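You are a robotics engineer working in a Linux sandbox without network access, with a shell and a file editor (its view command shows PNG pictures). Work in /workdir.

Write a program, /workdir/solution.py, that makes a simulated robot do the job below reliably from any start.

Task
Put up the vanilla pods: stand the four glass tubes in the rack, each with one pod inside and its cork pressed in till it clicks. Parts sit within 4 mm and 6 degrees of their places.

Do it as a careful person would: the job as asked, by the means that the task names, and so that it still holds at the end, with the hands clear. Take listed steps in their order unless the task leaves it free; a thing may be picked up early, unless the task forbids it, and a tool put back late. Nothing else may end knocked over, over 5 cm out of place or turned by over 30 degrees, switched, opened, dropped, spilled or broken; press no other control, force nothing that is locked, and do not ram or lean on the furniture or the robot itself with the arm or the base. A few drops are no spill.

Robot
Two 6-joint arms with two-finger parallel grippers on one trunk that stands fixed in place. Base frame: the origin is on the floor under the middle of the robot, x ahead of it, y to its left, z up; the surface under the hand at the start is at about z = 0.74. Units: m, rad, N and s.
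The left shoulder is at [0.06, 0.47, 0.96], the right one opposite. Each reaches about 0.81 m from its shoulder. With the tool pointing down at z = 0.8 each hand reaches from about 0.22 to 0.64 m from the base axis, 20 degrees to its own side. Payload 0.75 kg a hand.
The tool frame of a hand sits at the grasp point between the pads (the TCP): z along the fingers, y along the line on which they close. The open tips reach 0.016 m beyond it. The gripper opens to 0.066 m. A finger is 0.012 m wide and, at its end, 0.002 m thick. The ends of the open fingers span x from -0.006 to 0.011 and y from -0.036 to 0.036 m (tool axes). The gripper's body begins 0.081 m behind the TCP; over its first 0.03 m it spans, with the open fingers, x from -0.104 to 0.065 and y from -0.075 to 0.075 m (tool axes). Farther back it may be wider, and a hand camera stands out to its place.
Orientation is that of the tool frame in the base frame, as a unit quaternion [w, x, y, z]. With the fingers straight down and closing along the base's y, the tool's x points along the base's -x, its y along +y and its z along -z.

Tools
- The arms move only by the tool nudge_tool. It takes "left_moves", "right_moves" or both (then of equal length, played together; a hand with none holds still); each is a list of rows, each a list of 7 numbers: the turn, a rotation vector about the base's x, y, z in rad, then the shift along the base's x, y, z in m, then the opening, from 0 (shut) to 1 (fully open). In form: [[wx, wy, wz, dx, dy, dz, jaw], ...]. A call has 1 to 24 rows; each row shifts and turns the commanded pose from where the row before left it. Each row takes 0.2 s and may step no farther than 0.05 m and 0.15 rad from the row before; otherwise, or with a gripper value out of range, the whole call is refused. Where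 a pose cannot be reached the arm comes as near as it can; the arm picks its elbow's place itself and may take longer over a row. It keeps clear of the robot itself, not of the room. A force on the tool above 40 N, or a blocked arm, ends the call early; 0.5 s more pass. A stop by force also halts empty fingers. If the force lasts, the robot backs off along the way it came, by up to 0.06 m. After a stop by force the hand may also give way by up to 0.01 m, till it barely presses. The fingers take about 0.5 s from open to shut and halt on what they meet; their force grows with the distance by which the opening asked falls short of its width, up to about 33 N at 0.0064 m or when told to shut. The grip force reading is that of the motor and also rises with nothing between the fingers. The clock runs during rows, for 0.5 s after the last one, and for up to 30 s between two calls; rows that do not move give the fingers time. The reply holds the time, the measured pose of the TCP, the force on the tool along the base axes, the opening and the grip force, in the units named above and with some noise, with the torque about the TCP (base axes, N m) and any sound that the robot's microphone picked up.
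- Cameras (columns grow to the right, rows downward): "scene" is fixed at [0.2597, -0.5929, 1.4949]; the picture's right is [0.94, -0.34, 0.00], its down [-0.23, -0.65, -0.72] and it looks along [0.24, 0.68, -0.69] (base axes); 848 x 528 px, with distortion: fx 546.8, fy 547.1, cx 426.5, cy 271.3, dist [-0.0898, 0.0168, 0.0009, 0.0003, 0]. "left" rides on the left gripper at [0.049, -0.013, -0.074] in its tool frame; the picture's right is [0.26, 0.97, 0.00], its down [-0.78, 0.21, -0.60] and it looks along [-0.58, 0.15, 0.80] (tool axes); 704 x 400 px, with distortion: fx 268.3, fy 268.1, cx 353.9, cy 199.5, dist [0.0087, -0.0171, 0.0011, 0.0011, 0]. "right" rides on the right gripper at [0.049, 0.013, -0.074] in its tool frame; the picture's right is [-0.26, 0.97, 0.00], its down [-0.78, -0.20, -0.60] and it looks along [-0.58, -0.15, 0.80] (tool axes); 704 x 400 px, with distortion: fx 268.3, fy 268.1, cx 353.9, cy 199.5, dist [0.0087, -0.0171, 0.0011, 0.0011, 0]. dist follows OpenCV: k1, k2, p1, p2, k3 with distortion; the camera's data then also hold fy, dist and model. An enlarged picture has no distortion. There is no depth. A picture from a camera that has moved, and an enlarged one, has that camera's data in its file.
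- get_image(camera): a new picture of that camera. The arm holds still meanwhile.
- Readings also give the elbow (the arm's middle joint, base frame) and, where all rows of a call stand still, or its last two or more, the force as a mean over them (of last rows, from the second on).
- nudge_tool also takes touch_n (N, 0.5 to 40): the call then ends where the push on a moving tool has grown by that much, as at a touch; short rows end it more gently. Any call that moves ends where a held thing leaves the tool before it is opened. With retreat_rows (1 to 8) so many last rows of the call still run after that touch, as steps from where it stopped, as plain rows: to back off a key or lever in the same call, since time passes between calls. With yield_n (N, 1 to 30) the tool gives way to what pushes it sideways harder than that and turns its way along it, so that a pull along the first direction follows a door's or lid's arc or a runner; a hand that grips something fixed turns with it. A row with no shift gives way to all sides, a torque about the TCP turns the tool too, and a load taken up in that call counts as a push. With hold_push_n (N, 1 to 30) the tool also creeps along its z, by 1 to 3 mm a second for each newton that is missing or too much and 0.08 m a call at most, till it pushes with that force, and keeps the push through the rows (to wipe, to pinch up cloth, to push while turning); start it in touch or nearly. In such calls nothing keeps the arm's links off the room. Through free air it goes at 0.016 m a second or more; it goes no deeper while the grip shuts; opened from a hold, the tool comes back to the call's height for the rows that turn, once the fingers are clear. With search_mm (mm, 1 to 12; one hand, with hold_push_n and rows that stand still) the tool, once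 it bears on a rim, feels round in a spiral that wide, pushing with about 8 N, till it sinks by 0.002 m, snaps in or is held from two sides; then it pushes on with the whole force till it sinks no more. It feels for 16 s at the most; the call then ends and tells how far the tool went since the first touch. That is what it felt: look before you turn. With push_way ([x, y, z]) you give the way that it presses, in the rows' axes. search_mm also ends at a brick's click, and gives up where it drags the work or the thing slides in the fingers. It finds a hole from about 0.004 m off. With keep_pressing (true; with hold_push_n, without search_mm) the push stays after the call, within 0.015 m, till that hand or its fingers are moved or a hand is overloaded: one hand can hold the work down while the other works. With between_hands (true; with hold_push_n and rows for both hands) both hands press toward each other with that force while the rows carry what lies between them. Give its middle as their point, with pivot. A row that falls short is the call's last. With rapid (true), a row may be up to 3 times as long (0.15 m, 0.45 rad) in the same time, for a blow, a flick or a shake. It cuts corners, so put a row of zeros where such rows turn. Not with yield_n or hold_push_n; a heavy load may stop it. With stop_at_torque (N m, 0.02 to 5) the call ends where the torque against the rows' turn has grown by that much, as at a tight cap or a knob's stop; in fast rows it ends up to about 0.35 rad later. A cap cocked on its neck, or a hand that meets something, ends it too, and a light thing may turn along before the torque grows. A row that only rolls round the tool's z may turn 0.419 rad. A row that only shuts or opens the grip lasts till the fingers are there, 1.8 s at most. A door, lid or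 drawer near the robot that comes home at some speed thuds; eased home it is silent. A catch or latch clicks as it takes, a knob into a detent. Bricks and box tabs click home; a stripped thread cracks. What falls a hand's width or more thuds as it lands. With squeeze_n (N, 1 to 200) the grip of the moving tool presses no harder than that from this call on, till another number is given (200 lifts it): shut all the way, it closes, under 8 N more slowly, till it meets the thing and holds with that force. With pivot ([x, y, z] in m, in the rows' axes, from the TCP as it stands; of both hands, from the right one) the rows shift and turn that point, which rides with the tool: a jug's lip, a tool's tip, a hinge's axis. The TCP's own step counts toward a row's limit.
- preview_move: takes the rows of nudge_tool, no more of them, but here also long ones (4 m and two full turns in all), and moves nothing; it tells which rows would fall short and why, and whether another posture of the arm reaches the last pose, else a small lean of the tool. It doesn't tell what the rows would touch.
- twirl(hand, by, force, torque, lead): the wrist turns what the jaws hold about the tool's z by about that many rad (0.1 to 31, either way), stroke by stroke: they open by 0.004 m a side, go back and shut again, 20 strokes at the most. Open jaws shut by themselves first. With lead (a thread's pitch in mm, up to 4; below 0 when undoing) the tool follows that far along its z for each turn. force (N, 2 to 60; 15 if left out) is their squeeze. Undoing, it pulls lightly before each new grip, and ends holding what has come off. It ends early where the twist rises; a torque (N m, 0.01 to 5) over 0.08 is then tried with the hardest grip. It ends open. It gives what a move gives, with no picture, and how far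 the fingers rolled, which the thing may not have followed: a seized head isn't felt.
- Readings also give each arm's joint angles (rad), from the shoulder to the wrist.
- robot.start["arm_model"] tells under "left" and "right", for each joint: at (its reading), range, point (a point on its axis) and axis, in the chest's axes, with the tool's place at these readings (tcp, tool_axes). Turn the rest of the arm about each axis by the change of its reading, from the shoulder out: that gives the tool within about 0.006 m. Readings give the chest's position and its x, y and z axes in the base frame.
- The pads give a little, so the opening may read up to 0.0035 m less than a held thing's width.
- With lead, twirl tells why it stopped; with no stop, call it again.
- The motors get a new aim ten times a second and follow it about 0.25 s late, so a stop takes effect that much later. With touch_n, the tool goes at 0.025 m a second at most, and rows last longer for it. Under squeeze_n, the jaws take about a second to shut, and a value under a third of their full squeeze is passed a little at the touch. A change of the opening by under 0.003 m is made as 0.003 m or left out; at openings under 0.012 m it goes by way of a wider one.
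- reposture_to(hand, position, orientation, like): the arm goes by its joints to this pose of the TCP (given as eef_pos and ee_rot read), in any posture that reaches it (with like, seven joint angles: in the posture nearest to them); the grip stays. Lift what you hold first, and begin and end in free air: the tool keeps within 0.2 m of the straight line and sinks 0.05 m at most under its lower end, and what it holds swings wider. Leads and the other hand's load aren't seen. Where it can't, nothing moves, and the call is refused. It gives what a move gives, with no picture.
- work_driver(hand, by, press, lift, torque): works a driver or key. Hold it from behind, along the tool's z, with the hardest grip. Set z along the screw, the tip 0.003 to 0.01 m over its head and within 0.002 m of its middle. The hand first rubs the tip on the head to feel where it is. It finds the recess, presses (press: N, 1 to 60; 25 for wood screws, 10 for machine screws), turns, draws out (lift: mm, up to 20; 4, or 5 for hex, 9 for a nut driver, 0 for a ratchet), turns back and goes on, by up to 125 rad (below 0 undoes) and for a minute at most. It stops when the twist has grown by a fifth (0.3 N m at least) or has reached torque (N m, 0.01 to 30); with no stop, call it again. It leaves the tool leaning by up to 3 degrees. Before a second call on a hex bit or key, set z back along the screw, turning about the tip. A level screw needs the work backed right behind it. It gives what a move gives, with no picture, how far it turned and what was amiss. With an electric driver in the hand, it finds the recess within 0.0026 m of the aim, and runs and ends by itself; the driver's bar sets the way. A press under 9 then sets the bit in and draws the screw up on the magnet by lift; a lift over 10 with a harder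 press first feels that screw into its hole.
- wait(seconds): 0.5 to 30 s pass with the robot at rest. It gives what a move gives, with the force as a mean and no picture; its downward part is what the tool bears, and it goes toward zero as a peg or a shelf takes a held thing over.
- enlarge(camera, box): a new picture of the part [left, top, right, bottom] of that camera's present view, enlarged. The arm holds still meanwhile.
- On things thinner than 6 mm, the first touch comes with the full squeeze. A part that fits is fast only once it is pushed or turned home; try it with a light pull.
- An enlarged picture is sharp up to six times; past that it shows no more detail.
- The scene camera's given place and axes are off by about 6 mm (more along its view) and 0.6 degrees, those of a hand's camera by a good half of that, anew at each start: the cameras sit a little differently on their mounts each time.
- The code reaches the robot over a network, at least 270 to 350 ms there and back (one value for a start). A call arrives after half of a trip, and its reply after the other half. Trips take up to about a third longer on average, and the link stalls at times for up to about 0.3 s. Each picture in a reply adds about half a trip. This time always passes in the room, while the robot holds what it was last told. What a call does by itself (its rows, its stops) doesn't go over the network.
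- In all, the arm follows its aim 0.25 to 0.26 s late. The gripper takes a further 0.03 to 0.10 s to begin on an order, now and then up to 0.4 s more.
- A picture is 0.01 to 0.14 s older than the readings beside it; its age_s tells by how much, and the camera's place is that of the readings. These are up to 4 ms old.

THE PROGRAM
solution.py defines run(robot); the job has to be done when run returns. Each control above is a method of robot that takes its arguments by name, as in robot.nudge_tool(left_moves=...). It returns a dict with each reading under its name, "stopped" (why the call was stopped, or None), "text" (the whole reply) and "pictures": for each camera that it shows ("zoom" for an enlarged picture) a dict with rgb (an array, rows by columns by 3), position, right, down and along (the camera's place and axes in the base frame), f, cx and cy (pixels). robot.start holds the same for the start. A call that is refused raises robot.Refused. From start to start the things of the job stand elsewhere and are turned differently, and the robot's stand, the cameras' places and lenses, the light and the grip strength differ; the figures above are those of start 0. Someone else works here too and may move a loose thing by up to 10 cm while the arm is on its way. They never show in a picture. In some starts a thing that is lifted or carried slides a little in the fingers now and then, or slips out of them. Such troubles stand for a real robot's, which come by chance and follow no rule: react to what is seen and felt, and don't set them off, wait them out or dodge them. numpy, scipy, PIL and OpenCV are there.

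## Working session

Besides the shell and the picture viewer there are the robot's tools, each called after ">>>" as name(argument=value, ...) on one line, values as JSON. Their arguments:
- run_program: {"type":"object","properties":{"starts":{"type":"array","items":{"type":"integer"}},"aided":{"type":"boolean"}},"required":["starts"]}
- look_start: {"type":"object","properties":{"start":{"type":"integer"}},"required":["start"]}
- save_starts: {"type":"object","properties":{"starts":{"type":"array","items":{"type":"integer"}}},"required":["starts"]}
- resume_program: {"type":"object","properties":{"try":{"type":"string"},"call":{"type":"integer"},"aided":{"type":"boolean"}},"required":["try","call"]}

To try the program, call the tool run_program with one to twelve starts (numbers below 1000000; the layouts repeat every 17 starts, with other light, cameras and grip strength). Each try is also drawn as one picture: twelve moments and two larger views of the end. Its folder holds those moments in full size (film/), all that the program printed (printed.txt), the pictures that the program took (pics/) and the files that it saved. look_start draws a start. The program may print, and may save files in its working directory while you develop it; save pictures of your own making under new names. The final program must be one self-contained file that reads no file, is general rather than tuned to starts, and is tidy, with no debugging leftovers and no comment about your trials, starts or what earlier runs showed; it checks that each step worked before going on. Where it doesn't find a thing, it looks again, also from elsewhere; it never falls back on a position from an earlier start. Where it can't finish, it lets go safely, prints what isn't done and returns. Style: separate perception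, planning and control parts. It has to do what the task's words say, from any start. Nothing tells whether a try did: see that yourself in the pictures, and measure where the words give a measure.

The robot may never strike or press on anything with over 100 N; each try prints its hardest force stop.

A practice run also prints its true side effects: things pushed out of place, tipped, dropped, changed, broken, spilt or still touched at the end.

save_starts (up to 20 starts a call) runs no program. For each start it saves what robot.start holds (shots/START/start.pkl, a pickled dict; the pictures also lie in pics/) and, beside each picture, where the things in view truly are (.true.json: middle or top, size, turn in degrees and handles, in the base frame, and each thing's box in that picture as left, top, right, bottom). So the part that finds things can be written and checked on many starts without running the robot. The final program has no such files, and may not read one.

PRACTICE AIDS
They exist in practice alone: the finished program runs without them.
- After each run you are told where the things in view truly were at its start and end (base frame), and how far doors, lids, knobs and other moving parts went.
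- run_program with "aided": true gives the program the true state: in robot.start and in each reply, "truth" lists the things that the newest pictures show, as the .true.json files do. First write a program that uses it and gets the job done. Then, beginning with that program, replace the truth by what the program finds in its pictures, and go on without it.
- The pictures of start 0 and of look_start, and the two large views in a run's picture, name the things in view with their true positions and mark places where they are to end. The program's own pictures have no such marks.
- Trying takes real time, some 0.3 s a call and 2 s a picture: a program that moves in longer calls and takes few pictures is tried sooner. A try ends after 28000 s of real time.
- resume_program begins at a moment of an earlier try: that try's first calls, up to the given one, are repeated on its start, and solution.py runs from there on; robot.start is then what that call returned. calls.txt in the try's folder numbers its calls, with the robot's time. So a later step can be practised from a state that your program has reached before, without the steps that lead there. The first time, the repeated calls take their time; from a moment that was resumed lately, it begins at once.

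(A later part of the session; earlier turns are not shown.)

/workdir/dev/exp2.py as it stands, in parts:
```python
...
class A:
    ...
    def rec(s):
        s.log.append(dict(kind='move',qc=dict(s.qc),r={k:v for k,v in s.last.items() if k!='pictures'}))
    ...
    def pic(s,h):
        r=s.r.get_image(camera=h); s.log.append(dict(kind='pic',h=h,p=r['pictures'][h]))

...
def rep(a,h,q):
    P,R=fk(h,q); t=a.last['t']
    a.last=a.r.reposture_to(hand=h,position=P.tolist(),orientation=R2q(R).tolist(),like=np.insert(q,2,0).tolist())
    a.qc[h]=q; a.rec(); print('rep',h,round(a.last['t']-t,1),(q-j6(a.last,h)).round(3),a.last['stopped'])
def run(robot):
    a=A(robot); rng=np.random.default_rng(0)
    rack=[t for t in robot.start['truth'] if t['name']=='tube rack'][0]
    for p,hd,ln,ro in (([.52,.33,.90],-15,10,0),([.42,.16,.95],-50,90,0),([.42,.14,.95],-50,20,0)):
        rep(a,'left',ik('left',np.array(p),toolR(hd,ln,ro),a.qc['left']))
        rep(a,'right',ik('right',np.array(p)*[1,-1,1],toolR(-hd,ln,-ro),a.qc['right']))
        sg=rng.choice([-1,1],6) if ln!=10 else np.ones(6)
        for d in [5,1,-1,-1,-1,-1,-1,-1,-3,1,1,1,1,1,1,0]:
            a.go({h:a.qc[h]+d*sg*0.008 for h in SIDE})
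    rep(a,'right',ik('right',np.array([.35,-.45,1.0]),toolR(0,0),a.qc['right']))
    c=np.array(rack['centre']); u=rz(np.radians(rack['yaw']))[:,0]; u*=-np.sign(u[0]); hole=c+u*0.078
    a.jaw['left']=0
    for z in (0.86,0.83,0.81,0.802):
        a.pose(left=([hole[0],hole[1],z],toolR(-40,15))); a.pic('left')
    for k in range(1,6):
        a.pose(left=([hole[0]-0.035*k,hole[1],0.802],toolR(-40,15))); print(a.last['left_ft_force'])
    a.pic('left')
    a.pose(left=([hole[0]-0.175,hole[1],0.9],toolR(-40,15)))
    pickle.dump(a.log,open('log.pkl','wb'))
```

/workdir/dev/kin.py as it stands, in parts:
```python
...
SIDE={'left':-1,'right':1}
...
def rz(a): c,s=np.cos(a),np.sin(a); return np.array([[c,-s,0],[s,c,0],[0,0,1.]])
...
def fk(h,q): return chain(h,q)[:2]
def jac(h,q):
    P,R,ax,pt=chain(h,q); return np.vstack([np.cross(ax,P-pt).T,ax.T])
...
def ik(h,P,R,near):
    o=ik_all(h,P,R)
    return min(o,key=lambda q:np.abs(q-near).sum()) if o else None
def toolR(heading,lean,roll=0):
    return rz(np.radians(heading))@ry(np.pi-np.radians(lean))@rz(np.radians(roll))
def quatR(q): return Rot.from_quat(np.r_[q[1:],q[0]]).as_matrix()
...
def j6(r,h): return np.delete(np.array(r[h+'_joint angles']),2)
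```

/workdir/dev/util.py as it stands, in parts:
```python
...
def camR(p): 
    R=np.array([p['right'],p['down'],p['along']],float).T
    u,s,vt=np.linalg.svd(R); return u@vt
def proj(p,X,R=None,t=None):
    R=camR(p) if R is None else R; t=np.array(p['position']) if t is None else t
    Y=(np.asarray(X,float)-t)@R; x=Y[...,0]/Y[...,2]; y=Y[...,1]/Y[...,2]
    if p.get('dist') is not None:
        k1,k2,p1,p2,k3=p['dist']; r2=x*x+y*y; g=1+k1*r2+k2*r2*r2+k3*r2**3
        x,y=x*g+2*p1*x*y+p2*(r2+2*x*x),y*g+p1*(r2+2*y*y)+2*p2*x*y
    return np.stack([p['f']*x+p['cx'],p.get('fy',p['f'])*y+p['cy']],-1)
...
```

>>> run_program(starts=[6,13], aided=true)

```text
start 6: the program ran to its end; ended at 89 s after 70 calls; force stops 0; side effects: none; picture: runs/006_start6/film.png
truly, at the start (base frame, m): tube rack middle [0.563, 0.07, 0.769], turned 32.0 degrees; glass tube middle [0.591, 0.448, 0.767], turned 82.0 degrees; glass tube middle [0.583, 0.392, 0.767], turned 82.0 degrees; glass tube middle [0.573, 0.329, 0.767], turned 82.0 degrees; glass tube middle [0.565, 0.27, 0.767], turned 82.0 degrees; whole vanilla pod middle [0.603, -0.121, 0.764], turned 90.0 degrees; whole vanilla pod middle [0.603, -0.173, 0.764], turned 90.0 degrees; whole vanilla pod middle [0.603, -0.225, 0.764], turned 90.0 degrees; whole vanilla pod middle [0.603, -0.277, 0.764], turned 90.0 degrees; cork middle [0.433, -0.145, 0.753], turned -5.0 degrees; cork middle [0.478, -0.174, 0.763], turned -90.0 degrees; cork middle [0.674, -0.32, 0.753], turned -54.0 degrees; cork middle [0.377, -0.297, 0.753], turned 62.0 degrees
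truly, at the end (base frame, m): tube rack middle [0.439, 0.074, 0.769], turned 14.0 degrees; glass tube middle [0.591, 0.448, 0.767], turned 82.0 degrees; glass tube middle [0.583, 0.392, 0.767], turned 82.0 degrees; glass tube middle [0.573, 0.329, 0.767], turned 82.0 degrees; glass tube middle [0.565, 0.27, 0.767], turned 82.0 degrees; whole vanilla pod middle [0.603, -0.121, 0.764], turned 90.0 degrees; whole vanilla pod middle [0.603, -0.173, 0.764], turned 90.0 degrees; whole vanilla pod middle [0.603, -0.225, 0.764], turned 90.0 degrees; whole vanilla pod middle [0.603, -0.277, 0.764], turned 90.0 degrees; cork middle [0.433, -0.145, 0.753], turned -5.0 degrees; cork middle [0.478, -0.174, 0.763], turned -90.0 degrees; cork middle [0.674, -0.32, 0.753], turned -54.0 degrees; cork middle [0.377, -0.297, 0.753], turned 62.0 degrees; pod board middle [0.568, -0.2, 0.753], turned -90.0 degrees; tube board middle [0.578, 0.361, 0.751], turned -98.0 degrees
rep left 1.8 [ 0.003 -0.009  0.005 -0.003 -0.011 -0.   ] None
rep right 2.3 [-0.004 -0.006 -0.016  0.001 -0.003 -0.002] None
rep left 3.5 [-0.002 -0.024  0.002 -0.008 -0.015  0.003] None
rep right 3.5 [ 0.    -0.026  0.005 -0.003 -0.011  0.001] None
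rep left 3.4 [ 0.002 -0.028 -0.019  0.003  0.009 -0.001] None
rep right 3.5 [ 0.002 -0.009 -0.012  0.003 -0.001  0.001] None
rep right 1.8 [-0.003 -0.022  0.003 -0.002  0.005  0.006] None
[25.8, -18.3, 1.9]
[25.6, -12.8, 2.5]
[25.8, -9.2, 2.9]
[22.4, -4.5, 5.2]
[22.4, -3.8, 6.3]

start 13: the program ran to its end; ended at 88 s after 70 calls; force stops 0; side effects: none; picture: runs/006_start13/film.png
truly, at the start (base frame, m): tube rack middle [0.584, 0.072, 0.769], turned 5.0 degrees; glass tube middle [0.564, 0.442, 0.767], turned 94.0 degrees; glass tube middle [0.568, 0.386, 0.767], turned 94.0 degrees; glass tube middle [0.572, 0.322, 0.767], turned 94.0 degrees; glass tube middle [0.575, 0.262, 0.767], turned 94.0 degrees; whole vanilla pod middle [0.602, -0.127, 0.764], turned 90.0 degrees; whole vanilla pod middle [0.602, -0.179, 0.764], turned 90.0 degrees; whole vanilla pod middle [0.602, -0.231, 0.764], turned 90.0 degrees; whole vanilla pod middle [0.603, -0.283, 0.764], turned 90.0 degrees; cork middle [0.404, -0.261, 0.754], turned 67.0 degrees; cork middle [0.453, -0.149, 0.762], turned -169.0 degrees; cork middle [0.632, -0.315, 0.762], turned 91.0 degrees; cork middle [0.503, -0.31, 0.762], turned -176.0 degrees; pod board middle [0.567, -0.207, 0.753], turned -90.0 degrees; tube board middle [0.57, 0.354, 0.751], turned -86.0 degrees
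truly, at the end (base frame, m): tube rack middle [0.45, 0.088, 0.769], turned -2.0 degrees; glass tube middle [0.564, 0.442, 0.767], turned 94.0 degrees; glass tube middle [0.568, 0.386, 0.767], turned 94.0 degrees; glass tube middle [0.572, 0.322, 0.767], turned 94.0 degrees; glass tube middle [0.575, 0.262, 0.767], turned 94.0 degrees; whole vanilla pod middle [0.602, -0.127, 0.764], turned 90.0 degrees; whole vanilla pod middle [0.602, -0.179, 0.764], turned 90.0 degrees; whole vanilla pod middle [0.602, -0.231, 0.764], turned 90.0 degrees; whole vanilla pod middle [0.603, -0.283, 0.764], turned 90.0 degrees; cork middle [0.404, -0.261, 0.754], turned 67.0 degrees; cork middle [0.453, -0.149, 0.762], turned -169.0 degrees; cork middle [0.632, -0.315, 0.762], turned 91.0 degrees; cork middle [0.503, -0.31, 0.762], turned -176.0 degrees; pod board middle [0.567, -0.207, 0.753], turned -90.0 degrees; tube board middle [0.57, 0.354, 0.751], turned -86.0 degrees
rep left 1.6 [ 0.003 -0.008  0.005  0.001 -0.01  -0.004] None
rep right 1.7 [ 0.001 -0.006  0.001 -0.005 -0.008  0.002] None
rep left 3.6 [ 0.002 -0.026  0.004 -0.001 -0.015  0.003] None
rep right 3.5 [ 0.002 -0.026  0.004  0.001 -0.009  0.003] None
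rep left 3.4 [ 0.004 -0.03  -0.017  0.     0.009  0.004] None
rep right 3.4 [ 0.002 -0.032 -0.017  0.001  0.006 -0.002] None
rep right 1.8 [-0.003 -0.022  0.001 -0.002  0.005  0.004] None
[23.9, -14.6, 1.2]
[22.6, -9.9, 3.9]
[21.3, -5.3, 3.9]
[21.4, -4.5, 6.2]
[20.5, -2.3, 6.8]
```

```bash
cd /workdir/dev; cat > t4.py <<'E'
from util import *; from kin import *
import sys
for st,h in ((6,'left'),(13,'right')):
  L=pickle.load(open(f'../runs/006_start{st}/log.pkl','rb'))
  M=[l for l in L if l['kind']=='move']
  for k in range(1,54):
    if st==13 and not 18<k<37: continue
    m=M[k]; q=j6(m['r'],h); qc=m['qc'][h]
    P,R=fk(h,qc)
    print(k,((qc-M[k-1]['qc'][h])*1e3).round(0).astype(int)[[0,1,2,4]],'e',((qc-q)*1e3).round(0).astype(int),'dp',((m['r'][h+'_eef_pos']-P)*1e3).round(1),m['r'][h+'_ft_force'],m['r'][h+'_moment'])
E
python3 t4.py
```

```text
1 [0 0 0 0] e [  3  -9   5  -3 -10   0] dp [-1.1  1.6 -2.9] [2.0, -1.0, 4.9] [0.02, 0.35, 0.02]
2 [40 40 40 40] e [ 1 -6  3  8  1  0] dp [ 1.   1.3 -1.2] [1.2, -0.3, 3.3] [-0.04, -0.36, -0.06]
3 [8 8 8 8] e [ 2 -7  2  2  2  6] dp [ 0.8  1.5 -2.4] [-0.2, -0.6, 3.0] [-0.02, -0.35, -0.06]
4 [-8 -8 -8 -8] e [ -6 -17  -6  -1  -8  -2] dp [-5.8 -0.4 -8.3] [-3.2, 1.1, 0.1] [0.01, 0.24, 0.05]
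5 [-8 -8 -8 -8] e [ -2 -25 -10  -2  -9  -3] dp [ -7.6   1.3 -13.4] [-2.4, 0.6, -3.7] [0.02, 0.35, 0.04]
6 [-8 -8 -8 -8] e [ -3 -33 -16  -1  -1  -1] dp [ -8.9   1.4 -19.2] [2.2, 0.0, -5.5] [0.06, 0.37, 0.05]
7 [-8 -8 -8 -8] e [ -4 -34 -12   1  -6  -3] dp [ -8.    1.1 -18.3] [4.0, -1.6, -5.2] [0.11, 0.35, 0.0]
8 [-8 -8 -8 -8] e [ -5 -35 -13   0  -7  -8] dp [ -8.8   0.7 -19.6] [1.7, -1.3, -6.0] [-0.01, 0.25, 0.08]
9 [-8 -8 -8 -8] e [ -4 -36  -9  -1  -6  -2] dp [ -7.1   0.6 -19.2] [7.0, -1.8, -5.3] [0.05, 0.32, 0.07]
10 [-24 -24 -24 -24] e [ -2 -32 -16  -1  -2  -1] dp [ -7.2   1.3 -20.6] [3.9, -0.5, -5.3] [0.03, 0.35, 0.03]
11 [8 8 8 8] e [  3 -24  -6   4   2   5] dp [ -2.4   2.7 -12.9] [6.3, -2.1, -2.3] [0.08, -0.05, -0.07]
12 [8 8 8 8] e [  2 -16   2   5   2   1] dp [ 0.4  2.4 -6.5] [1.6, -1.1, 1.2] [0.03, -0.37, -0.08]
13 [8 8 8 8] e [ 3 -8  1 -1  3  7] dp [ 0.8  1.6 -2.4] [0.4, -1.0, 3.3] [0.07, -0.26, -0.06]
14 [8 8 8 8] e [ 4 -7  1  2  2  1] dp [ 0.6  1.6 -1.9] [0.2, -0.6, 3.0] [0.02, -0.38, 0.02]
15 [8 8 8 8] e [ 3 -6  0  1  6  5] dp [ 0.6  1.8 -1.8] [1.1, -0.6, 2.8] [-0.02, -0.31, -0.1]
16 [8 8 8 8] e [ 1 -8  5  7  0  5] dp [ 1.   1.4 -2. ] [1.2, 0.6, 3.0] [-0.02, -0.39, -0.07]
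17 [0 0 0 0] e [ 1 -8  3  7  0  5] dp [ 0.7  1.5 -2.3] [0.6, -0.8, 2.3] [-0.01, -0.36, -0.09]
18 [  273   -79   775 -2181] e [ -2 -24   2  -8 -15   3] dp [  0.7   1.  -13.2] [6.7, -5.9, -9.0] [0.27, 0.23, 0.0]
19 [0 0 0 0] e [ -2 -24   2   2  -8   3] dp [ -0.8  -0.2 -12.1] [4.1, -4.3, -6.3] [0.23, 0.16, 0.14]
20 [ 40  40  40 -40] e [ 0 -5  3 -6 -6 -1] dp [ 1.2  0.4 -2.1] [1.3, -2.1, 6.2] [0.27, 0.22, 0.08]
21 [ 8  8  8 -8] e [ -1  -4   3  -9 -10   0] dp [ 1.5  1.  -2.7] [2.3, -2.5, 6.0] [0.26, 0.19, 0.1]
22 [-8 -8 -8  8] e [ -4 -14  -5  -1   0   8] dp [-3.3  0.6 -7.5] [-1.9, 1.6, 0.7] [-0.16, -0.16, -0.02]
23 [-8 -8 -8  8] e [ -1 -22  -8   2   2   4] dp [ -3.7   1.1 -11.5] [-4.6, 2.9, -5.0] [-0.3, -0.22, -0.01]
24 [-8 -8 -8  8] e [ -1 -26  -9   6   0   1] dp [ -3.9   1.7 -15. ] [-0.9, 0.8, -11.4] [-0.22, -0.25, -0.08]
25 [-8 -8 -8  8] e [  0 -27 -10   7   1   2] dp [ -4.6   1.8 -15.1] [-2.5, 1.0, -10.7] [-0.25, -0.22, -0.05]
26 [-8 -8 -8  8] e [  1 -29  -9   8   0   2] dp [ -4.1   1.5 -15.9] [-2.1, 1.3, -10.7] [-0.26, -0.21, -0.05]
27 [-8 -8 -8  8] e [  0 -28 -10  11   1   1] dp [ -4.3   1.1 -16. ] [-1.0, 1.2, -10.4] [-0.21, -0.24, -0.15]
28 [-24 -24 -24  24] e [ -3 -31 -12   2   4   4] dp [ -4.4   0.2 -17.3] [-2.0, 1.8, -10.3] [-0.17, -0.26, -0.14]
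29 [ 8  8  8 -8] e [  0 -21  -2  -6  -7   3] dp [ -0.2   1.8 -12. ] [2.2, -1.5, -5.2] [0.0, 0.12, 0.08]
30 [ 8  8  8 -8] e [  1 -13   3  -4 -10   0] dp [ 1.   1.  -6.6] [5.3, -2.2, -1.5] [0.16, 0.13, 0.13]
31 [ 8  8  8 -8] e [  2  -5   4  -3 -13  -4] dp [ 1.4  0.9 -3.5] [3.1, -2.6, 2.9] [0.22, 0.27, 0.18]
32 [ 8  8  8 -8] e [ 3 -4  5 -2 -7 -4] dp [ 1.9  1.  -1.9] [1.5, -0.5, 2.6] [-0.29, -0.13, 0.05]
33 [ 8  8  8 -8] e [ -2  -1   2  -7 -13  -5] dp [ 1.   0.8 -1.8] [1.7, -0.8, 5.4] [0.26, 0.24, 0.07]
34 [ 8  8  8 -8] e [ 1 -7  3 -2 -2 -2] dp [ 0.9  0.9 -2.4] [1.8, -1.9, 6.2] [0.2, 0.22, 0.16]
35 [0 0 0 0] e [ 1 -7  3 -1  0 -2] dp [ 0.7  0.9 -2.6] [2.2, -1.7, 5.2] [0.24, 0.26, 0.11]
36 [ 101  -96 -772 2088] e [  2 -28 -19   3   9  -1] dp [ -2.9   4.2 -20. ] [0.8, 0.0, -7.8] [-0.2, -0.36, 0.02]
37 [0 0 0 0] e [  2 -26 -17   3   9  -1] dp [ -2.7   3.7 -18.3] [2.1, -1.1, -6.4] [-0.13, -0.28, 0.0]
38 [-40 -40 -40  40] e [  0 -30 -17   5   7   8] dp [ -2.1   2.6 -20.4] [0.1, -2.0, -7.0] [-0.14, -0.35, 0.0]
39 [-8 -8 -8  8] e [ -4 -33 -11   6   0   2] dp [ -3.3   0.6 -19.9] [4.2, -3.5, -4.2] [0.24, 0.17, -0.1]
40 [ 8  8  8 -8] e [  4 -21  -3  -2  -1  -1] dp [ -0.3   1.6 -11.8] [5.9, -3.6, 0.6] [0.01, 0.15, 0.03]
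41 [ 8  8  8 -8] e [  3 -13   0   2  -6  -2] dp [-0.2  2.  -7.2] [6.0, -3.4, 3.6] [0.15, 0.34, 0.0]
42 [ 8  8  8 -8] e [ 4 -7  2 -3 -7 -1] dp [-0.   1.5 -3.2] [0.0, 0.4, 4.6] [0.04, 0.14, 0.0]
43 [ 8  8  8 -8] e [ 0 -6  2  3 -5  1] dp [-0.3  1.  -2.6] [0.6, -1.3, 5.7] [0.27, 0.23, -0.07]
44 [ 8  8  8 -8] e [ 3 -7  3 -1 -6  0] dp [ 0.1  1.4 -2.3] [1.6, -0.7, 4.5] [0.09, 0.2, 0.03]
45 [ 8  8  8 -8] e [ 4 -7  2 -2 -8 -2] dp [ 0.1  2.2 -3.2] [1.4, 0.9, 6.2] [0.17, 0.31, 0.01]
46 [ 24  24  24 -24] e [ 0 -4  1  4 -4 -7] dp [-0.8  1.3 -2. ] [-0.2, -1.0, 5.2] [0.15, 0.28, 0.02]
47 [-8 -8 -8  8] e [ -1 -14  -7   3   0   8] dp [-2.6  1.5 -9. ] [-2.2, 1.4, -2.6] [-0.19, -0.3, -0.04]
48 [-8 -8 -8  8] e [ -6 -22 -11   6  -2   0] dp [ -4.6   2.  -14.6] [-3.6, 2.4, -4.8] [-0.16, -0.32, -0.04]
49 [-8 -8 -8  8] e [ -2 -30 -14   0   2   8] dp [ -3.8   2.4 -19.1] [-0.7, -0.6, -7.0] [-0.11, -0.34, -0.01]
50 [-8 -8 -8  8] e [ -3 -33 -15  -1   3   6] dp [ -4.1   2.1 -20.3] [0.3, -1.9, -6.7] [-0.06, -0.24, -0.04]
51 [-8 -8 -8  8] e [ -4 -30 -14   3   1   3] dp [ -4.2   1.9 -19.8] [4.2, -4.1, -4.7] [0.17, 0.09, -0.08]
52 [-8 -8 -8  8] e [ -5 -31 -10   8  -4   1] dp [ -3.5   2.  -19. ] [-0.4, -1.0, -7.6] [-0.13, -0.33, -0.05]
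53 [0 0 0 0] e [ -3 -31 -10   4  -4   1] dp [ -3.4   1.8 -18.5] [4.9, -4.7, -4.7] [0.13, 0.0, -0.04]
19 [  273   -79   775 -2181] e [  2 -26   4   1  -9   3] dp [  0.5  -1.  -12.4] [6.9, 5.5, -7.2] [-0.21, 0.2, -0.18]
20 [ 40  40  40 -40] e [ 0  2 -5 -4 -6  3] dp [-0.3 -1.9 -1.7] [0.7, 2.2, 5.8] [-0.23, 0.24, -0.13]
21 [ 8  8  8 -8] e [  4  -1   1  -2 -10   0] dp [ 1.4 -1.9 -1.7] [2.0, 1.5, 5.9] [-0.24, 0.26, -0.16]
22 [-8 -8 -8  8] e [ 3 -9 -7  8 -6 -1] dp [-2.4 -2.3 -7.2] [-4.9, -2.3, -2.5] [0.26, -0.18, 0.03]
23 [-8 -8 -8  8] e [  0 -17 -10  12 -10  -3] dp [ -4.5  -1.4 -12.4] [-2.8, -2.9, -5.8] [0.21, -0.21, 0.15]
24 [-8 -8 -8  8] e [ -4 -25 -11  -1  -2   3] dp [ -4.8  -1.3 -14.9] [-2.1, -0.9, -5.1] [-0.19, 0.09, 0.13]
25 [-8 -8 -8  8] e [ -9 -31 -10  -1   4   6] dp [ -5.9  -0.  -16.4] [-0.8, -1.9, -10.9] [0.21, -0.23, 0.12]
26 [-8 -8 -8  8] e [-15 -34  -9 -11   5  12] dp [ -6.5   1.3 -17.6] [-0.4, -1.5, -10.2] [0.12, -0.2, 0.16]
27 [-8 -8 -8  8] e [ -4 -31  -7   2   1   4] dp [ -3.4  -0.5 -16.3] [-2.0, -0.8, -10.4] [0.32, -0.18, -0.08]
28 [-24 -24 -24  24] e [ -3 -33 -10   4   2   6] dp [ -3.9  -0.4 -18. ] [-1.0, -2.0, -10.1] [0.2, -0.25, 0.14]
29 [ 8  8  8 -8] e [  5 -23   0  -3  -6  -1] dp [  1.1  -2.5 -11.8] [-0.3, 0.4, -1.4] [-0.2, 0.24, -0.09]
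30 [ 8  8  8 -8] e [ -5 -15   3 -11  -3   2] dp [ 0.1  0.3 -5.9] [2.9, 2.8, -0.7] [0.03, 0.02, -0.1]
31 [ 8  8  8 -8] e [ 2 -7  5 -6 -8 -3] dp [ 2.3 -0.7 -2. ] [1.2, 1.5, 2.7] [0.18, -0.07, -0.1]
32 [ 8  8  8 -8] e [ -3  -4   1 -11  -7   2] dp [ 1.  -0.6 -2.1] [1.7, 0.8, 4.1] [0.04, 0.04, -0.09]
33 [ 8  8  8 -8] e [-2 -7  4 -8 -8  1] dp [ 1.  -0.5 -2.6] [1.8, 2.0, 6.4] [-0.24, 0.27, -0.1]
34 [ 8  8  8 -8] e [-1 -7  1 -9 -5  3] dp [ 1.  -0.8 -3.1] [2.2, 1.8, 5.5] [-0.2, 0.21, -0.16]
35 [0 0 0 0] e [-1 -7  1 -8 -4  3] dp [ 0.8 -0.9 -3.3] [0.9, 1.5, 5.8] [-0.19, 0.28, -0.13]
36 [0 0 0 0] e [-1 -9  0 -8 -4  3] dp [ 0.2 -1.  -4.1] [0.8, 0.9, 5.8] [-0.17, 0.22, -0.1]
```

```bash
cd /workdir/dev; cat > calib.py <<'E'
from util import *; from kin import *
from scipy.ndimage import map_coordinates, gaussian_filter
def truth(st):
    T={}
    import re,glob
    for c in ('scene','left','right'):
        for t in json.load(open(f'../shots/{st%17}/pics/000_{c}.true.json'))['things']: T[(t['name'],tuple(t['centre']))]=t
    T=list(T.values()); pods=np.array([t['centre'] for t in T if 'pod' in t['name'] and 'board' not in t['name']]); tubes=np.array([t['centre'] for t in T if t['name']=='glass tube'])
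    def row(P):
        P=P[np.argsort(P[:,1])]; d=P[-1]-P[0]; return P.mean(0),np.arctan2(-d[0],d[1])
    pc,pa=row(pods); tc,ta=row(tubes); r=[t for t in T if t['name']=='tube rack'][0]
    return dict(pod=np.r_[(pc+rz(pa)@[-0.035,-0.001,0])[:2],pa],tube=np.r_[(tc+rz(ta)@[0,0.001,0])[:2],ta],rack=np.r_[r['centre'][:2],np.radians(r['yaw'])])
def rect(a,b,z,n=14):
    C=np.array([[a,b],[-a,b],[-a,-b],[a,-b],[a,b]]); P=[];T=[]
    for p,q in zip(C,C[1:]):
        for s in np.linspace(.06,.94,n): P.append([*(p+(q-p)*s),z]); T.append([*(q-p),0])
    T=np.array(T); return np.array(P),T/np.linalg.norm(T,axis=1)[:,None]
def circ(c,r,n=16):
    a=np.arange(n)*2*np.pi/n; return np.c_[c[0]+r*np.cos(a),c[1]+r*np.sin(a),np.full(n,c[2])],np.c_[-np.sin(a),np.cos(a),0*a]
def model(W,cam):
    P=[];T=[];K=[]
    def add(p,t,w,k,drop=0):
        p=p@rz(w[2]).T+[w[0],w[1],0]; t=t@rz(w[2]).T
        out=np.cross(t,[0,0,1]); p[:,2]-=drop*(np.einsum('ij,ij->i',out,cam-p)>0)
        P.append(p);T.append(t);K.append(np.full(len(p),k))
    add(*rect(.125,.11,.748),W['pod'],0,.008); add(*rect(.11,.125,.748),W['tube'],0,.008)
    for k in range(4): add(*circ([(k-1.5)*.052,0,.798],.0154),W['rack'],1)
    return np.vstack(P),np.vstack(T),np.concatenate(K)
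def chans(rgb):
    I=np.log(gaussian_filter(rgb.astype(float),(0.7,0.7,0))+12)
    return np.stack([(I[...,0]-I[...,1])*3,-I.mean(2)*0.8]),rgb.max(2)
def fit(p,W,free=(),x0=None,draw=None):
    ch,mx=chans(p['rgb']); R0=camR(p); t0=np.array(p['position']); H,Wd=mx.shape
    dark=cv2.dilate((cv2.morphologyEx(((p['rgb'].max(2).astype(int)-p['rgb'].min(2)<16)&(mx<150)).astype(np.uint8),cv2.MORPH_OPEN,np.ones((5,5)))),np.ones((7,7)))
    def pr(x):
        w=dict(W)
        for i,k in enumerate(free): w[k]=W[k]+x[6+3*i:9+3*i]
        P,T,K=model(w,t0); R=Rot.from_rotvec(x[:3]).as_matrix()@R0; t=t0+x[3:6]
        uv=proj(p,P,R,t); d=proj(p,P+T*1e-4,R,t)-uv; d/=np.linalg.norm(d,axis=1)[:,None]
        Y=(P-t)@R
        return uv,np.c_[d[:,1],-d[:,0]],K,(Y[:,2]>0.03)&(np.abs(Y[:,0])<1.4*Y[:,2])&(np.abs(Y[:,1])<0.9*Y[:,2])
    def samp(uv,n,K,s):
        q=uv[:,None]+n[:,None]*s[None,:,None]
        return map_coordinates(ch,[np.broadcast_to(K[:,None],q.shape[:2]),q[...,1],q[...,0]],order=1,mode='nearest')
    x=np.zeros(6+3*len(free)) if x0 is None else x0.copy()
    if x0 is None:
        best=[]; g=np.radians(np.arange(-7,7.1,1)); cs=np.stack([gaussian_filter(c,1.5) for c in ch])
        for c in g[::2]:
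            x[:3]=R0[:,2]*c; uv,n,K,ok=pr(x); uv,n,K=uv[ok],n[ok],K[ok]
            P=model(W,t0)[0][ok]
            for a in g:
                for b in g:
                    w=R0@[a,b,c]; u=proj(p,P,Rot.from_rotvec(w).as_matrix()@R0,t0)
                    i=np.clip(np.round(u+3*n).astype(int),0,[Wd-1,H-1]); o=np.clip(np.round(u-3*n).astype(int),0,[Wd-1,H-1])
                    best.append((np.clip(cs[K,i[:,1],i[:,0]]-cs[K,o[:,1],o[:,0]],-.5,.8).sum(),w))
        x[:3]=max(best,key=lambda b:b[0])[1]
    for L in (10,8,6,4,3,2.5,2):
        uv,n,K,ok=pr(x); s=np.arange(-L-1,L+1.01,.25); v=samp(uv,n,K,s); g=(v[:,8:]-v[:,:-8]); s=s[4:-4]; k=g.argmax(1); m=uv+n*s[k][:,None]
        ok&=(g.max(1)>0.15)&(m[:,0]>2)&(m[:,0]<Wd-3)&(m[:,1]>2)&(m[:,1]<H-3)&(k>0)&(k<len(s)-1)
        mi=np.clip(m.astype(int),0,[Wd-1,H-1]); ok&=(dark[mi[:,1],mi[:,0]]==0)|(K==1)
        if ok.sum()<25: return None
        sig=np.r_[[.1]*3,[.03]*3,[.001,.001,.005]*len(free)]
        S=least_squares(lambda x:np.r_[((pr(x)[0]-m)*n).sum(1)[ok],x/sig],x,loss='cauchy',f_scale=max(.5,L/4),x_scale=sig,max_nfev=8); x=S.x
    if draw is not None:
        im=p['rgb'][...,::-1].copy()
        for u,o in zip(pr(x)[0],ok): 
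            if abs(u).max()<3000: cv2.circle(im,tuple(np.round(u).astype(int)),1,(0,0,255) if o else (255,0,0),-1)
        draw.append(im)
    cov=np.linalg.inv(S.jac.T@S.jac)
    return x,ok.sum(),np.median(np.abs(S.fun)),np.sqrt(np.diag(cov))[:6]
if __name__=='__main__':
  out=[]
  for st in (12,3,6,9):
    L=pickle.load(open(f'../runs/005_start{st}/log.pkl','rb')); W=truth(st); ims=[]
    S=pickle.load(open(f'../shots/{st}/start.pkl','rb'))
    L=[dict(kind='move',r=S)]+[dict(kind='pic',h=h,p=S['pictures'][h]) for h in SIDE]+L
    for h in SIDE:
      for l in L:
        if l['kind']=='move': r=l['r']; continue
        if l['h']!=h: continue
        f=fit(l['p'],W,draw=ims)
        if f is None: continue
        x,n,res,sd=f; P=np.array(r[h+'_eef_pos']); t=l['p']['position']; dR=Rot.from_rotvec(x[:3]).as_matrix()
        dP=t+x[3:6]+dR@(P-t)-P; q=j6(r,h); R=quatR(r[h+'_ee_rot'])
        print(st,h[0],q.round(2),'n%3d %.2f'%(n,res),'rot',np.degrees(x[:3]).round(1),'tool',np.degrees(x[:3]@R).round(1),'tcp',(dP*1e3).round(0),'sd %.1f'%(sd[3:].max()*1e3))
        out.append((st,h,q,x[:3],dP,sd,res,n))
    if st==3:
        ims=[cv2.resize(i,(528,300)) for i in ims[:12]]; cv2.imwrite('../tmp/a.png',np.vstack([np.hstack(ims[i:i+3]) for i in range(0,12,3)]))
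  pickle.dump(out,open('../tmp/cal.pkl','wb'))
E
time python3 calib.py
```

```text
12 l [0.9  0.22 1.31 0.   1.62 0.89] n 73 0.28 rot [ 1.9  5.3 -0.6] tool [-1.9  5.3  0.6] tcp [ 5. -4. 16.] sd 4.4
12 l [0.34 0.22 1.64 0.   1.29 0.34] n 62 0.23 rot [-0.9  3.  -0.5] tool [0.9 3.  0.5] tcp [-2.  2.  0.] sd 3.2
12 l [0.28 0.47 1.45 0.   1.07 0.02] n 47 0.19 rot [-1.2  3.1 -0.3] tool [ 2.   2.7 -0. ] tcp [-1.  4.  0.] sd 1.4
12 l [ 0.55  0.4   1.52 -0.    0.91  0.03] n 69 0.30 rot [-0.8  1.7 -0.3] tool [ 1.6  1.  -0.2] tcp [-4. 10. -4.] sd 1.5
12 l [ 0.55  0.4   1.52 -0.    0.91 -1.02] n 93 0.28 rot [-0.   3.5  0.1] tool [ 3.5  0.1 -0.7] tcp [0. 5. 3.] sd 1.5
12 l [ 0.55  0.39  1.53 -0.01  0.9   1.08] n 57 0.26 rot [-0.7  3.3 -0.2] tool [-1.1  3.2 -0.5] tcp [-0.  9. -0.] sd 2.0
12 l [0.66 0.18 1.9  0.04 0.4  2.38] n 44 0.43 rot [  1.1 -11.9   2.1] tool [11.6  1.3  3.5] tcp [-39.   4. -25.] sd 3.6
12 l [ 0.66  0.17  2.26 -0.07 -0.56  3.02] n 84 0.28 rot [1.8 3.6 1.9] tool [ 0.8 -4.1 -1.4] tcp [16. 12. -4.] sd 2.0
12 r [0.79 0.43 1.27 0.   1.46 0.78] n 63 0.05 rot [-0.9 -2.5  0.1] tool [ 0.9 -2.5 -0.1] tcp [-3.  0. -0.] sd 1.9
12 r [0.41 0.27 1.58 0.   1.32 0.4 ] n 43 0.16 rot [-1.5 -2.1  0.5] tool [ 1.5 -2.1 -0.4] tcp [-1. -1. -2.] sd 4.4
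12 r [ 0.34  0.51  1.38 -0.01  1.1   0.08] n 25 0.14 rot [-0.9 -1.7  0.8] tool [ 1.2 -1.4 -1. ] tcp [ 1. -2. -2.] sd 6.7
12 r [ 0.61  0.45  1.44 -0.03  0.94  0.09] n 60 0.26 rot [-1.  -1.9  0.7] tool [ 1.6 -1.1 -1.2] tcp [-2.  1.  0.] sd 1.9
12 r [ 0.61  0.45  1.44 -0.02  0.95 -0.96] n103 0.26 rot [-1.3 -2.1  0.4] tool [ 1.9  1.1 -1.1] tcp [1. 3. 0.] sd 1.2
12 r [ 0.61  0.45  1.44 -0.04  0.93  1.14] n 40 0.10 rot [-0.9 -2.   0.7] tool [-0.3 -1.9 -1.2] tcp [-4.  4.  0.] sd 3.1
12 r [ 0.72  0.24  1.81 -0.05  0.44  2.5 ] n 50 0.22 rot [-0.  -1.6  1.1] tool [-0.9  0.8 -1.5] tcp [-4.  7.  3.] sd 3.4
12 r [ 0.73  0.21  2.17  0.08 -0.52  2.9 ] n 96 0.28 rot [0.7 0.4 2.1] tool [2.2 0.5 0.1] tcp [-5.  8. 10.] sd 1.8
12 r [ 0.64  0.25  2.15  1.19 -0.04  1.65] n 35 0.19 rot [-1.2 -1.5  1. ] tool [-0.7  0.3 -2. ] tcp [-5.  7.  1.] sd 3.1
12 r [ 0.2   0.18  2.51 -0.34 -0.44  0.71] n 26 0.25 rot [ 0.3 -1.9  2. ] tool [-2.  -0.9 -1.6] tcp [ 1. 11. -8.] sd 20.6
3 l [0.9  0.28 1.42 0.   1.46 0.9 ] n 68 0.22 rot [ 0.5 -0.5 -1.9] tool [-0.5 -0.6  1.9] tcp [-2.  2. -7.] sd 2.7
3 l [0.35 0.23 1.64 0.   1.3  0.34] n 44 0.37 rot [-3.1 -0.7 -2.1] tool [ 3.  -0.7  2.1] tcp [-2. 21. -2.] sd 3.0
3 l [ 0.28  0.48  1.44 -0.    1.07  0.02] n 37 0.23 rot [ 1.7 -0.5 -1.8] tool [-1.5 -0.   2. ] tcp [ 2.  1. -3.] sd 2.4
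3 l [ 0.56  0.4   1.52 -0.01  0.91  0.03] n 79 0.45 rot [ 0.5 -2.9 -1.6] tool [-1.3 -2.3  2.1] tcp [-5.  4. -5.] sd 3.9
3 l [ 0.55  0.4   1.52 -0.    0.91 -1.02] n 92 0.28 rot [ 0.9 -1.6 -1.6] tool [-1.3  0.4  2. ] tcp [ 2. -2. -2.] sd 1.9
3 l [ 0.56  0.4   1.52 -0.02  0.9   1.08] n 72 0.26 rot [-0.6 -3.  -2.3] tool [ 2.4 -1.7  2.5] tcp [ -8.   8. -10.] sd 3.8
3 l [0.66 0.18 1.9  0.05 0.4  2.37] n 70 0.44 rot [ 0.2 -3.1 -2.4] tool [1.6 1.6 3.2] tcp [-11.  -1.  -8.] sd 3.1
3 l [ 0.66  0.16  2.25 -0.06 -0.54  3.01] n 89 0.35 rot [ 0.6 -2.6 -1.7] tool [-0.7  1.8  2.6] tcp [-7. -3. -5.] sd 1.7
3 l [ 0.56  0.21  2.22  0.93 -0.03  1.86] n 38 0.08 rot [ 1.1 -2.1 -1.4] tool [1.  1.  2.4] tcp [-4. -4. -7.] sd 3.1
3 l [ 0.03  0.22  2.54 -0.55 -0.6   0.79] n 41 0.20 rot [ 1.6 -0.2 -0.8] tool [-0.4  0.2  1.8] tcp [-2.  1. -0.] sd 3.4
3 r [0.7  0.09 1.55 0.   1.52 0.7 ] n 56 0.20 rot [4.1 1.5 0. ] tool [-4.1  1.4 -0.1] tcp [-3.  5. -6.] sd 3.2
3 r [0.41 0.27 1.59 0.   1.31 0.4 ] n 45 0.20 rot [ 4.4  0.4 -0.7] tool [-4.4  0.4  0.6] tcp [ 1.  3. -4.] sd 2.2
3 r [ 0.34  0.51  1.39 -0.02  1.09  0.08] n 30 0.22 rot [ 3.9  0.6 -1. ] tool [-3.7 -0.4  1.6] tcp [ 5.  1. -2.] sd 3.8
3 r [ 0.61  0.46  1.44 -0.04  0.94  0.09] n 42 0.22 rot [ 3.6  0.2 -0.7] tool [-2.8 -1.6  1.6] tcp [-2. -0. -2.] sd 2.3
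3 r [ 0.61  0.45  1.44 -0.03  0.94 -0.95] n110 0.26 rot [ 3.6  0.7 -1. ] tool [-0.5 -3.2  2. ] tcp [ 0.  2. -3.] sd 1.5
3 r [ 0.61  0.45  1.45 -0.04  0.93  1.14] n 35 0.03 rot [ 3.5  1.2 -1.1] tool [-2.2  2.3  2.2] tcp [ 5. -3. -1.] sd 3.2
3 r [ 0.72  0.24  1.82 -0.05  0.42  2.51] n 39 0.13 rot [ 2.6  0.9 -2. ] tool [0.  1.2 3.1] tcp [ 7. -8. -3.] sd 4.5
3 r [ 0.73  0.22  2.18  0.06 -0.52  2.91] n104 0.25 rot [ 1.9  0.  -4.1] tool [-3.6  0.6  2.6] tcp [ 15. -19.  -4.] sd 1.7
6 l [1.06 0.28 1.19 0.   1.68 1.05] n 69 0.36 rot [-3.   1.4 -1.4] tool [3.  1.3 1.4] tcp [-13.  -6.  -5.] sd 4.0
6 l [0.34 0.23 1.64 0.   1.3  0.34] n 70 0.15 rot [-3.6 -0.4 -0.4] tool [ 3.6 -0.4  0.5] tcp [-3. -2. -1.] sd 1.2
6 l [0.28 0.48 1.43 0.   1.09 0.01] n 54 0.23 rot [-3.1 -0.6 -0.1] tool [ 2.8 -1.4 -0.3] tcp [-1.  1.  0.] sd 1.5
6 l [ 0.56  0.4   1.52 -0.01  0.92  0.03] n 79 0.37 rot [-3.  -0.3 -0.2] tool [ 2.4 -1.8 -0.5] tcp [-1.  2.  0.] sd 1.6
6 l [ 0.56  0.4   1.52 -0.01  0.91 -1.01] n 83 0.23 rot [-3.   0.1  0.1] tool [-0.  -2.9 -0.9] tcp [2. 0. 0.] sd 1.5
6 l [ 0.56  0.39  1.53 -0.01  0.9   1.07] n 69 0.33 rot [-4.7 -1.9 -0.7] tool [ 5.1  0.7 -0.3] tcp [-8.  6. -3.] sd 2.9
6 l [0.66 0.18 1.9  0.05 0.4  2.36] n 65 0.21 rot [-2.7 -0.7  0.7] tool [ 0.8  2.3 -1.6] tcp [-0.  1.  5.] sd 2.3
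6 l [ 0.66  0.16  2.25 -0.06 -0.55  3.  ] n 89 0.32 rot [-1.4 -1.4  2.5] tool [ 2.7  1.5 -0.9] tcp [ 6. 11.  3.] sd 2.1
6 l [ 0.56  0.2   2.23  0.92 -0.03  1.87] n 37 0.19 rot [-0.6 -2.2  2.4] tool [ 2.6  1.3 -1.4] tcp [ 1.  8. -1.] sd 2.4
6 l [ 0.63  0.24  2.21  1.32 -0.19  1.46] n 37 0.18 rot [-0.1 -2.2  2.5] tool [ 2.9  0.6 -1.4] tcp [-3. 12. -7.] sd 2.1
6 l [ 0.62  0.25  2.19  0.9  -0.22  1.87] n 44 0.18 rot [-0.4 -1.2  2.5] tool [ 2.3  0.1 -1.6] tcp [ 1. 11.  0.] sd 2.4
6 r [0.4  0.28 1.58 0.01 1.32 0.4 ] n 37 0.19 rot [-2.3 -0.3  0.6] tool [ 2.3 -0.3 -0.5] tcp [-0.  3.  3.] sd 5.3
6 r [ 0.61  0.46  1.43 -0.02  0.95  0.09] n 48 0.24 rot [-1.7 -0.2  0.5] tool [ 1.3  0.7 -0.9] tcp [0. 2. 2.] sd 2.3
6 r [ 0.61  0.46  1.43 -0.04  0.95 -0.94] n117 0.25 rot [-1.5 -1.2  0.6] tool [ 1.1  1.2 -1.2] tcp [-1.  1. -0.] sd 1.2
6 r [ 0.6   0.45  1.44 -0.02  0.93  1.13] n 38 0.07 rot [-1.3 -0.4  0.6] tool [ 0.8 -0.8 -1. ] tcp [-1.  2.  1.] sd 3.4
6 r [ 0.72  0.24  1.83 -0.03  0.41  2.49] n 46 0.10 rot [-1.4 -1.   1. ] tool [-0.4 -0.5 -1.8] tcp [-3.  6. -1.] sd 2.6
6 r [ 0.72  0.22  2.18  0.04 -0.55  2.93] n104 0.18 rot [-0.1 -0.5  1.8] tool [ 1.5  0.6 -0.9] tcp [-6.  7. -4.] sd 1.5
9 l [ 0.72  0.17  1.58 -0.    1.41  0.71] n 69 0.20 rot [ 0.3 -0.1 -1.2] tool [-0.4 -0.1  1.2] tcp [ 0. -2. -8.] sd 2.5
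9 l [0.34 0.22 1.64 0.   1.29 0.34] n 50 0.05 rot [-0.5  0.4 -1.5] tool [0.5 0.4 1.5] tcp [ 2.  2. -2.] sd 1.6
9 l [ 0.28  0.48  1.44 -0.    1.07  0.02] n 39 0.14 rot [-1.2  0.6 -1.5] tool [1.5 0.3 1.3] tcp [0. 5. 0.] sd 1.5
9 l [ 0.56  0.4   1.52 -0.01  0.9   0.03] n 65 0.39 rot [-0.2 -1.8 -1.1] tool [-0.3 -1.6  1.3] tcp [-6.  0. -5.] sd 2.5
9 l [ 0.56  0.4   1.53 -0.01  0.9  -1.02] n 78 0.25 rot [-0.2  0.1 -1.1] tool [ 0.3 -0.4  1. ] tcp [-0.  2. -5.] sd 2.0
9 l [ 0.56  0.4   1.53 -0.02  0.9   1.08] n 74 0.27 rot [-0.6 -1.5 -1.5] tool [ 1.5 -0.6  1.5] tcp [-3.  5. -6.] sd 1.9
9 l [0.66 0.18 1.9  0.05 0.4  2.37] n 47 0.18 rot [-0.9 -0.8 -1.4] tool [0.  1.6 1. ] tcp [-0.  8. -1.] sd 5.2
9 l [ 0.66  0.17  2.25 -0.07 -0.56  3.01] n 69 0.33 rot [ 2.  -0.7  0.9] tool [ 1.3 -0.9  1.7] tcp [-3. -4.  3.] sd 2.8
9 l [ 0.56  0.21  2.22  0.87 -0.03  1.92] n 27 0.08 rot [ 0.9 -0.1 -0.8] tool [-0.  -0.3  1.2] tcp [ 3.  2. -2.] sd 9.3
9 l [ 0.03  0.22  2.55 -0.54 -0.6   0.78] n 41 0.26 rot [ 0.6  0.  -0.6] tool [-0.   0.3  0.8] tcp [ 1.  2. -0.] sd 2.0
9 r [0.9  0.24 1.43 0.   1.49 0.89] n 64 0.20 rot [-2.3  0.9  1.7] tool [ 2.3  0.9 -1.7] tcp [ 5. -6. -2.] sd 3.7
9 r [0.41 0.28 1.57 0.   1.31 0.4 ] n 39 0.24 rot [-1.4  2.3  1.9] tool [ 1.4  2.3 -1.9] tcp [ 4. -3.  1.] sd 3.0
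9 r [ 0.61  0.46  1.42 -0.03  0.95  0.09] n 49 0.22 rot [-2.   2.1  2. ] tool [ 0.1  2.8 -2.1] tcp [ 5. -5. -0.] sd 3.6
9 r [ 0.61  0.46  1.43 -0.03  0.94 -0.95] n104 0.27 rot [-2.8  1.8  1.8] tool [-2.1  2.2 -2.2] tcp [ 2. -2. -1.] sd 2.1
9 r [ 0.61  0.46  1.44 -0.04  0.94  1.14] n 32 0.05 rot [-2.   1.6  1.9] tool [ 2.2  1.  -2.1] tcp [ 4. -6. -1.] sd 3.9
9 r [ 0.72  0.24  1.81 -0.05  0.43  2.5 ] n 44 0.09 rot [-2.7  0.9  1.7] tool [ 1.5 -2.  -2.2] tcp [ 4. -7. -5.] sd 5.3
9 r [ 0.73  0.22  2.17  0.08 -0.52  2.9 ] n117 0.24 rot [-2.7  0.7  1.1] tool [ 1.  -2.2 -1.9] tcp [  5.  -4. -12.] sd 2.0
9 r [ 0.64  0.25  2.15  1.06 -0.03  1.78] n 28 0.07 rot [-0.5  1.   3.2] tool [ 2.5 -0.3 -2.2] tcp [ 0.  2. -3.] sd 5.3
real	1m3.174s
user	1m2.803s
sys	0m0.354s
```

View /workdir/tmp/a.png

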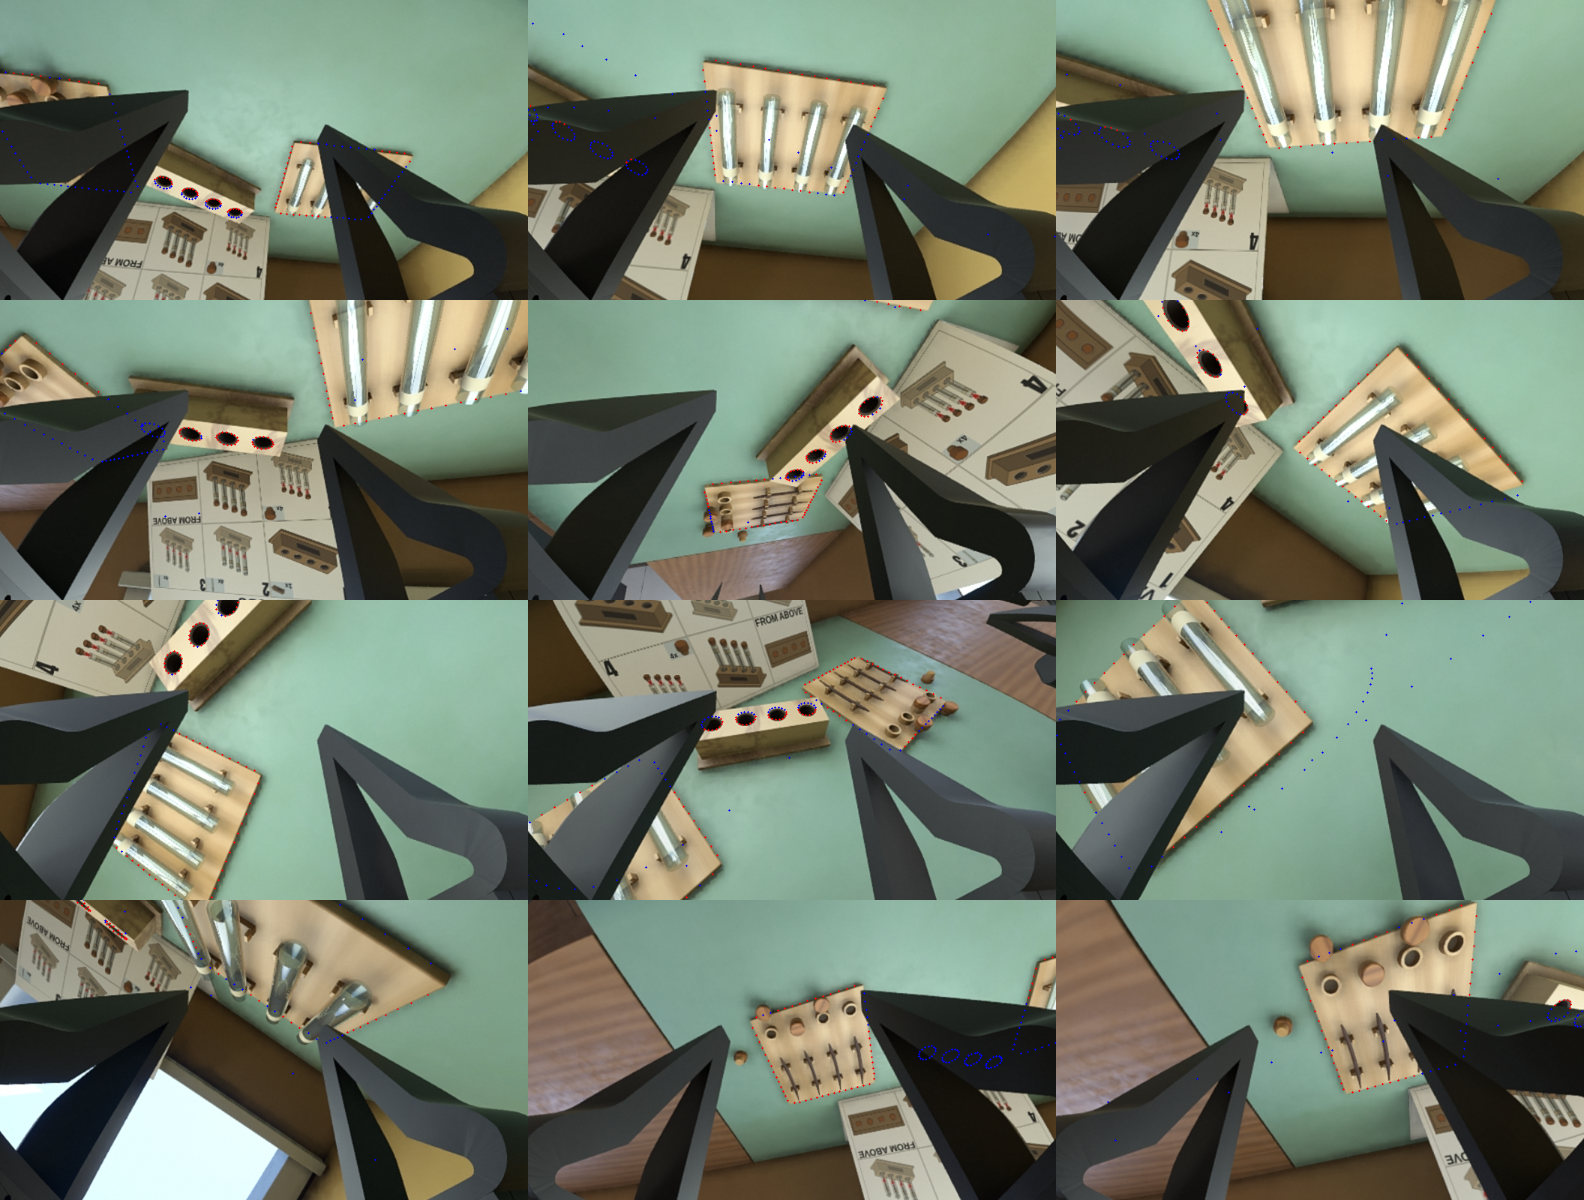

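```bash
cd /workdir/dev; python3 - <<'E'
s=open('exp2.py').read()
s=s[:s.index('def run')].replace("print('rep',h,round(a.last['t']-t,1),(q-j6(a.last,h)).round(3),a.last['stopped'])","pass")
s+='''
def run(robot):
    a=A(robot); rng=np.random.default_rng(1); T=robot.start['truth']
    rack=np.array([t for t in T if t['name']=='tube rack'][0]['centre'])
    tg={'left':np.mean([t['centre'] for t in T if t['name']=='glass tube'],0),'right':np.mean([t['centre'] for t in T if 'whole' in t['name']],0)-[.035,0,0]}
    park={h:ik(h,np.array([.33,-.62*SIDE[h] if h=='right' else .52,1.05]),toolR(0,0),a.qc[h]) for h in SIDE}
    for h in SIDE: rep(a,h,park[h])
    a.pic('scene')
    p=a.log[-1]['p']
    for c in (tg['left'],tg['right'],rack):
        Y=(c-p['position'])@np.array([p['right'],p['down'],p['along']]).T; u,v=Y[:2]/Y[2]*p['f']+[p['cx'],p['cy']]; w=0.21*p['f']/Y[2]
        r=robot.enlarge(camera='scene',box=[int(max(0,u-w)),int(max(0,v-w*.62)),int(min(848,u+w)),int(min(528,v+w*.62))]); a.log.append(dict(kind='pic',h='scene',p=r['pictures']['zoom']))
    for h,s in SIDE.items():
        n=0
        while n<24:
            c=tg[h] if n%3 else rack
            hd=np.degrees(np.arctan2(c[1]+.47*s,c[0]-.06))+rng.uniform(-70,70)
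            R=toolR(hd,rng.uniform(0,80),rng.uniform(-180,180)); d=np.array([-.3,-.1*s,.95])
            P=c-R@(d*rng.uniform(.22,.33)+[.049,.013*s,-.074]); q=ik(h,P,R,a.qc[h])
            if q is None or P[2]<.89 or P[0]>.62 or abs(q[4])<.25 or abs(P[1])>.55 or (P-R[:,2]*.2)[0]>.6 or abs((P-R[:,2]*.2)[1])>.6 or (P-R[:,2]*.1-R[:,0]*.104)[2]<.87: continue
            if min(fk(h,a.qc[h]+(q-a.qc[h])*t)[0][2] for t in np.linspace(0,1,12))<.88: continue
            try: rep(a,h,q)
            except robot.Refused as e: print(e); n+=1; continue
            a.last=robot.wait(seconds=0.5); a.rec(); a.pic(h); n+=1
        rep(a,h,park[h])
    pickle.dump(a.log,open('log.pkl','wb'))
'''
open('exp3.py','w').write(s)
E
cat kin.py exp3.py > ../solution.py
```

```text
(no output)
```

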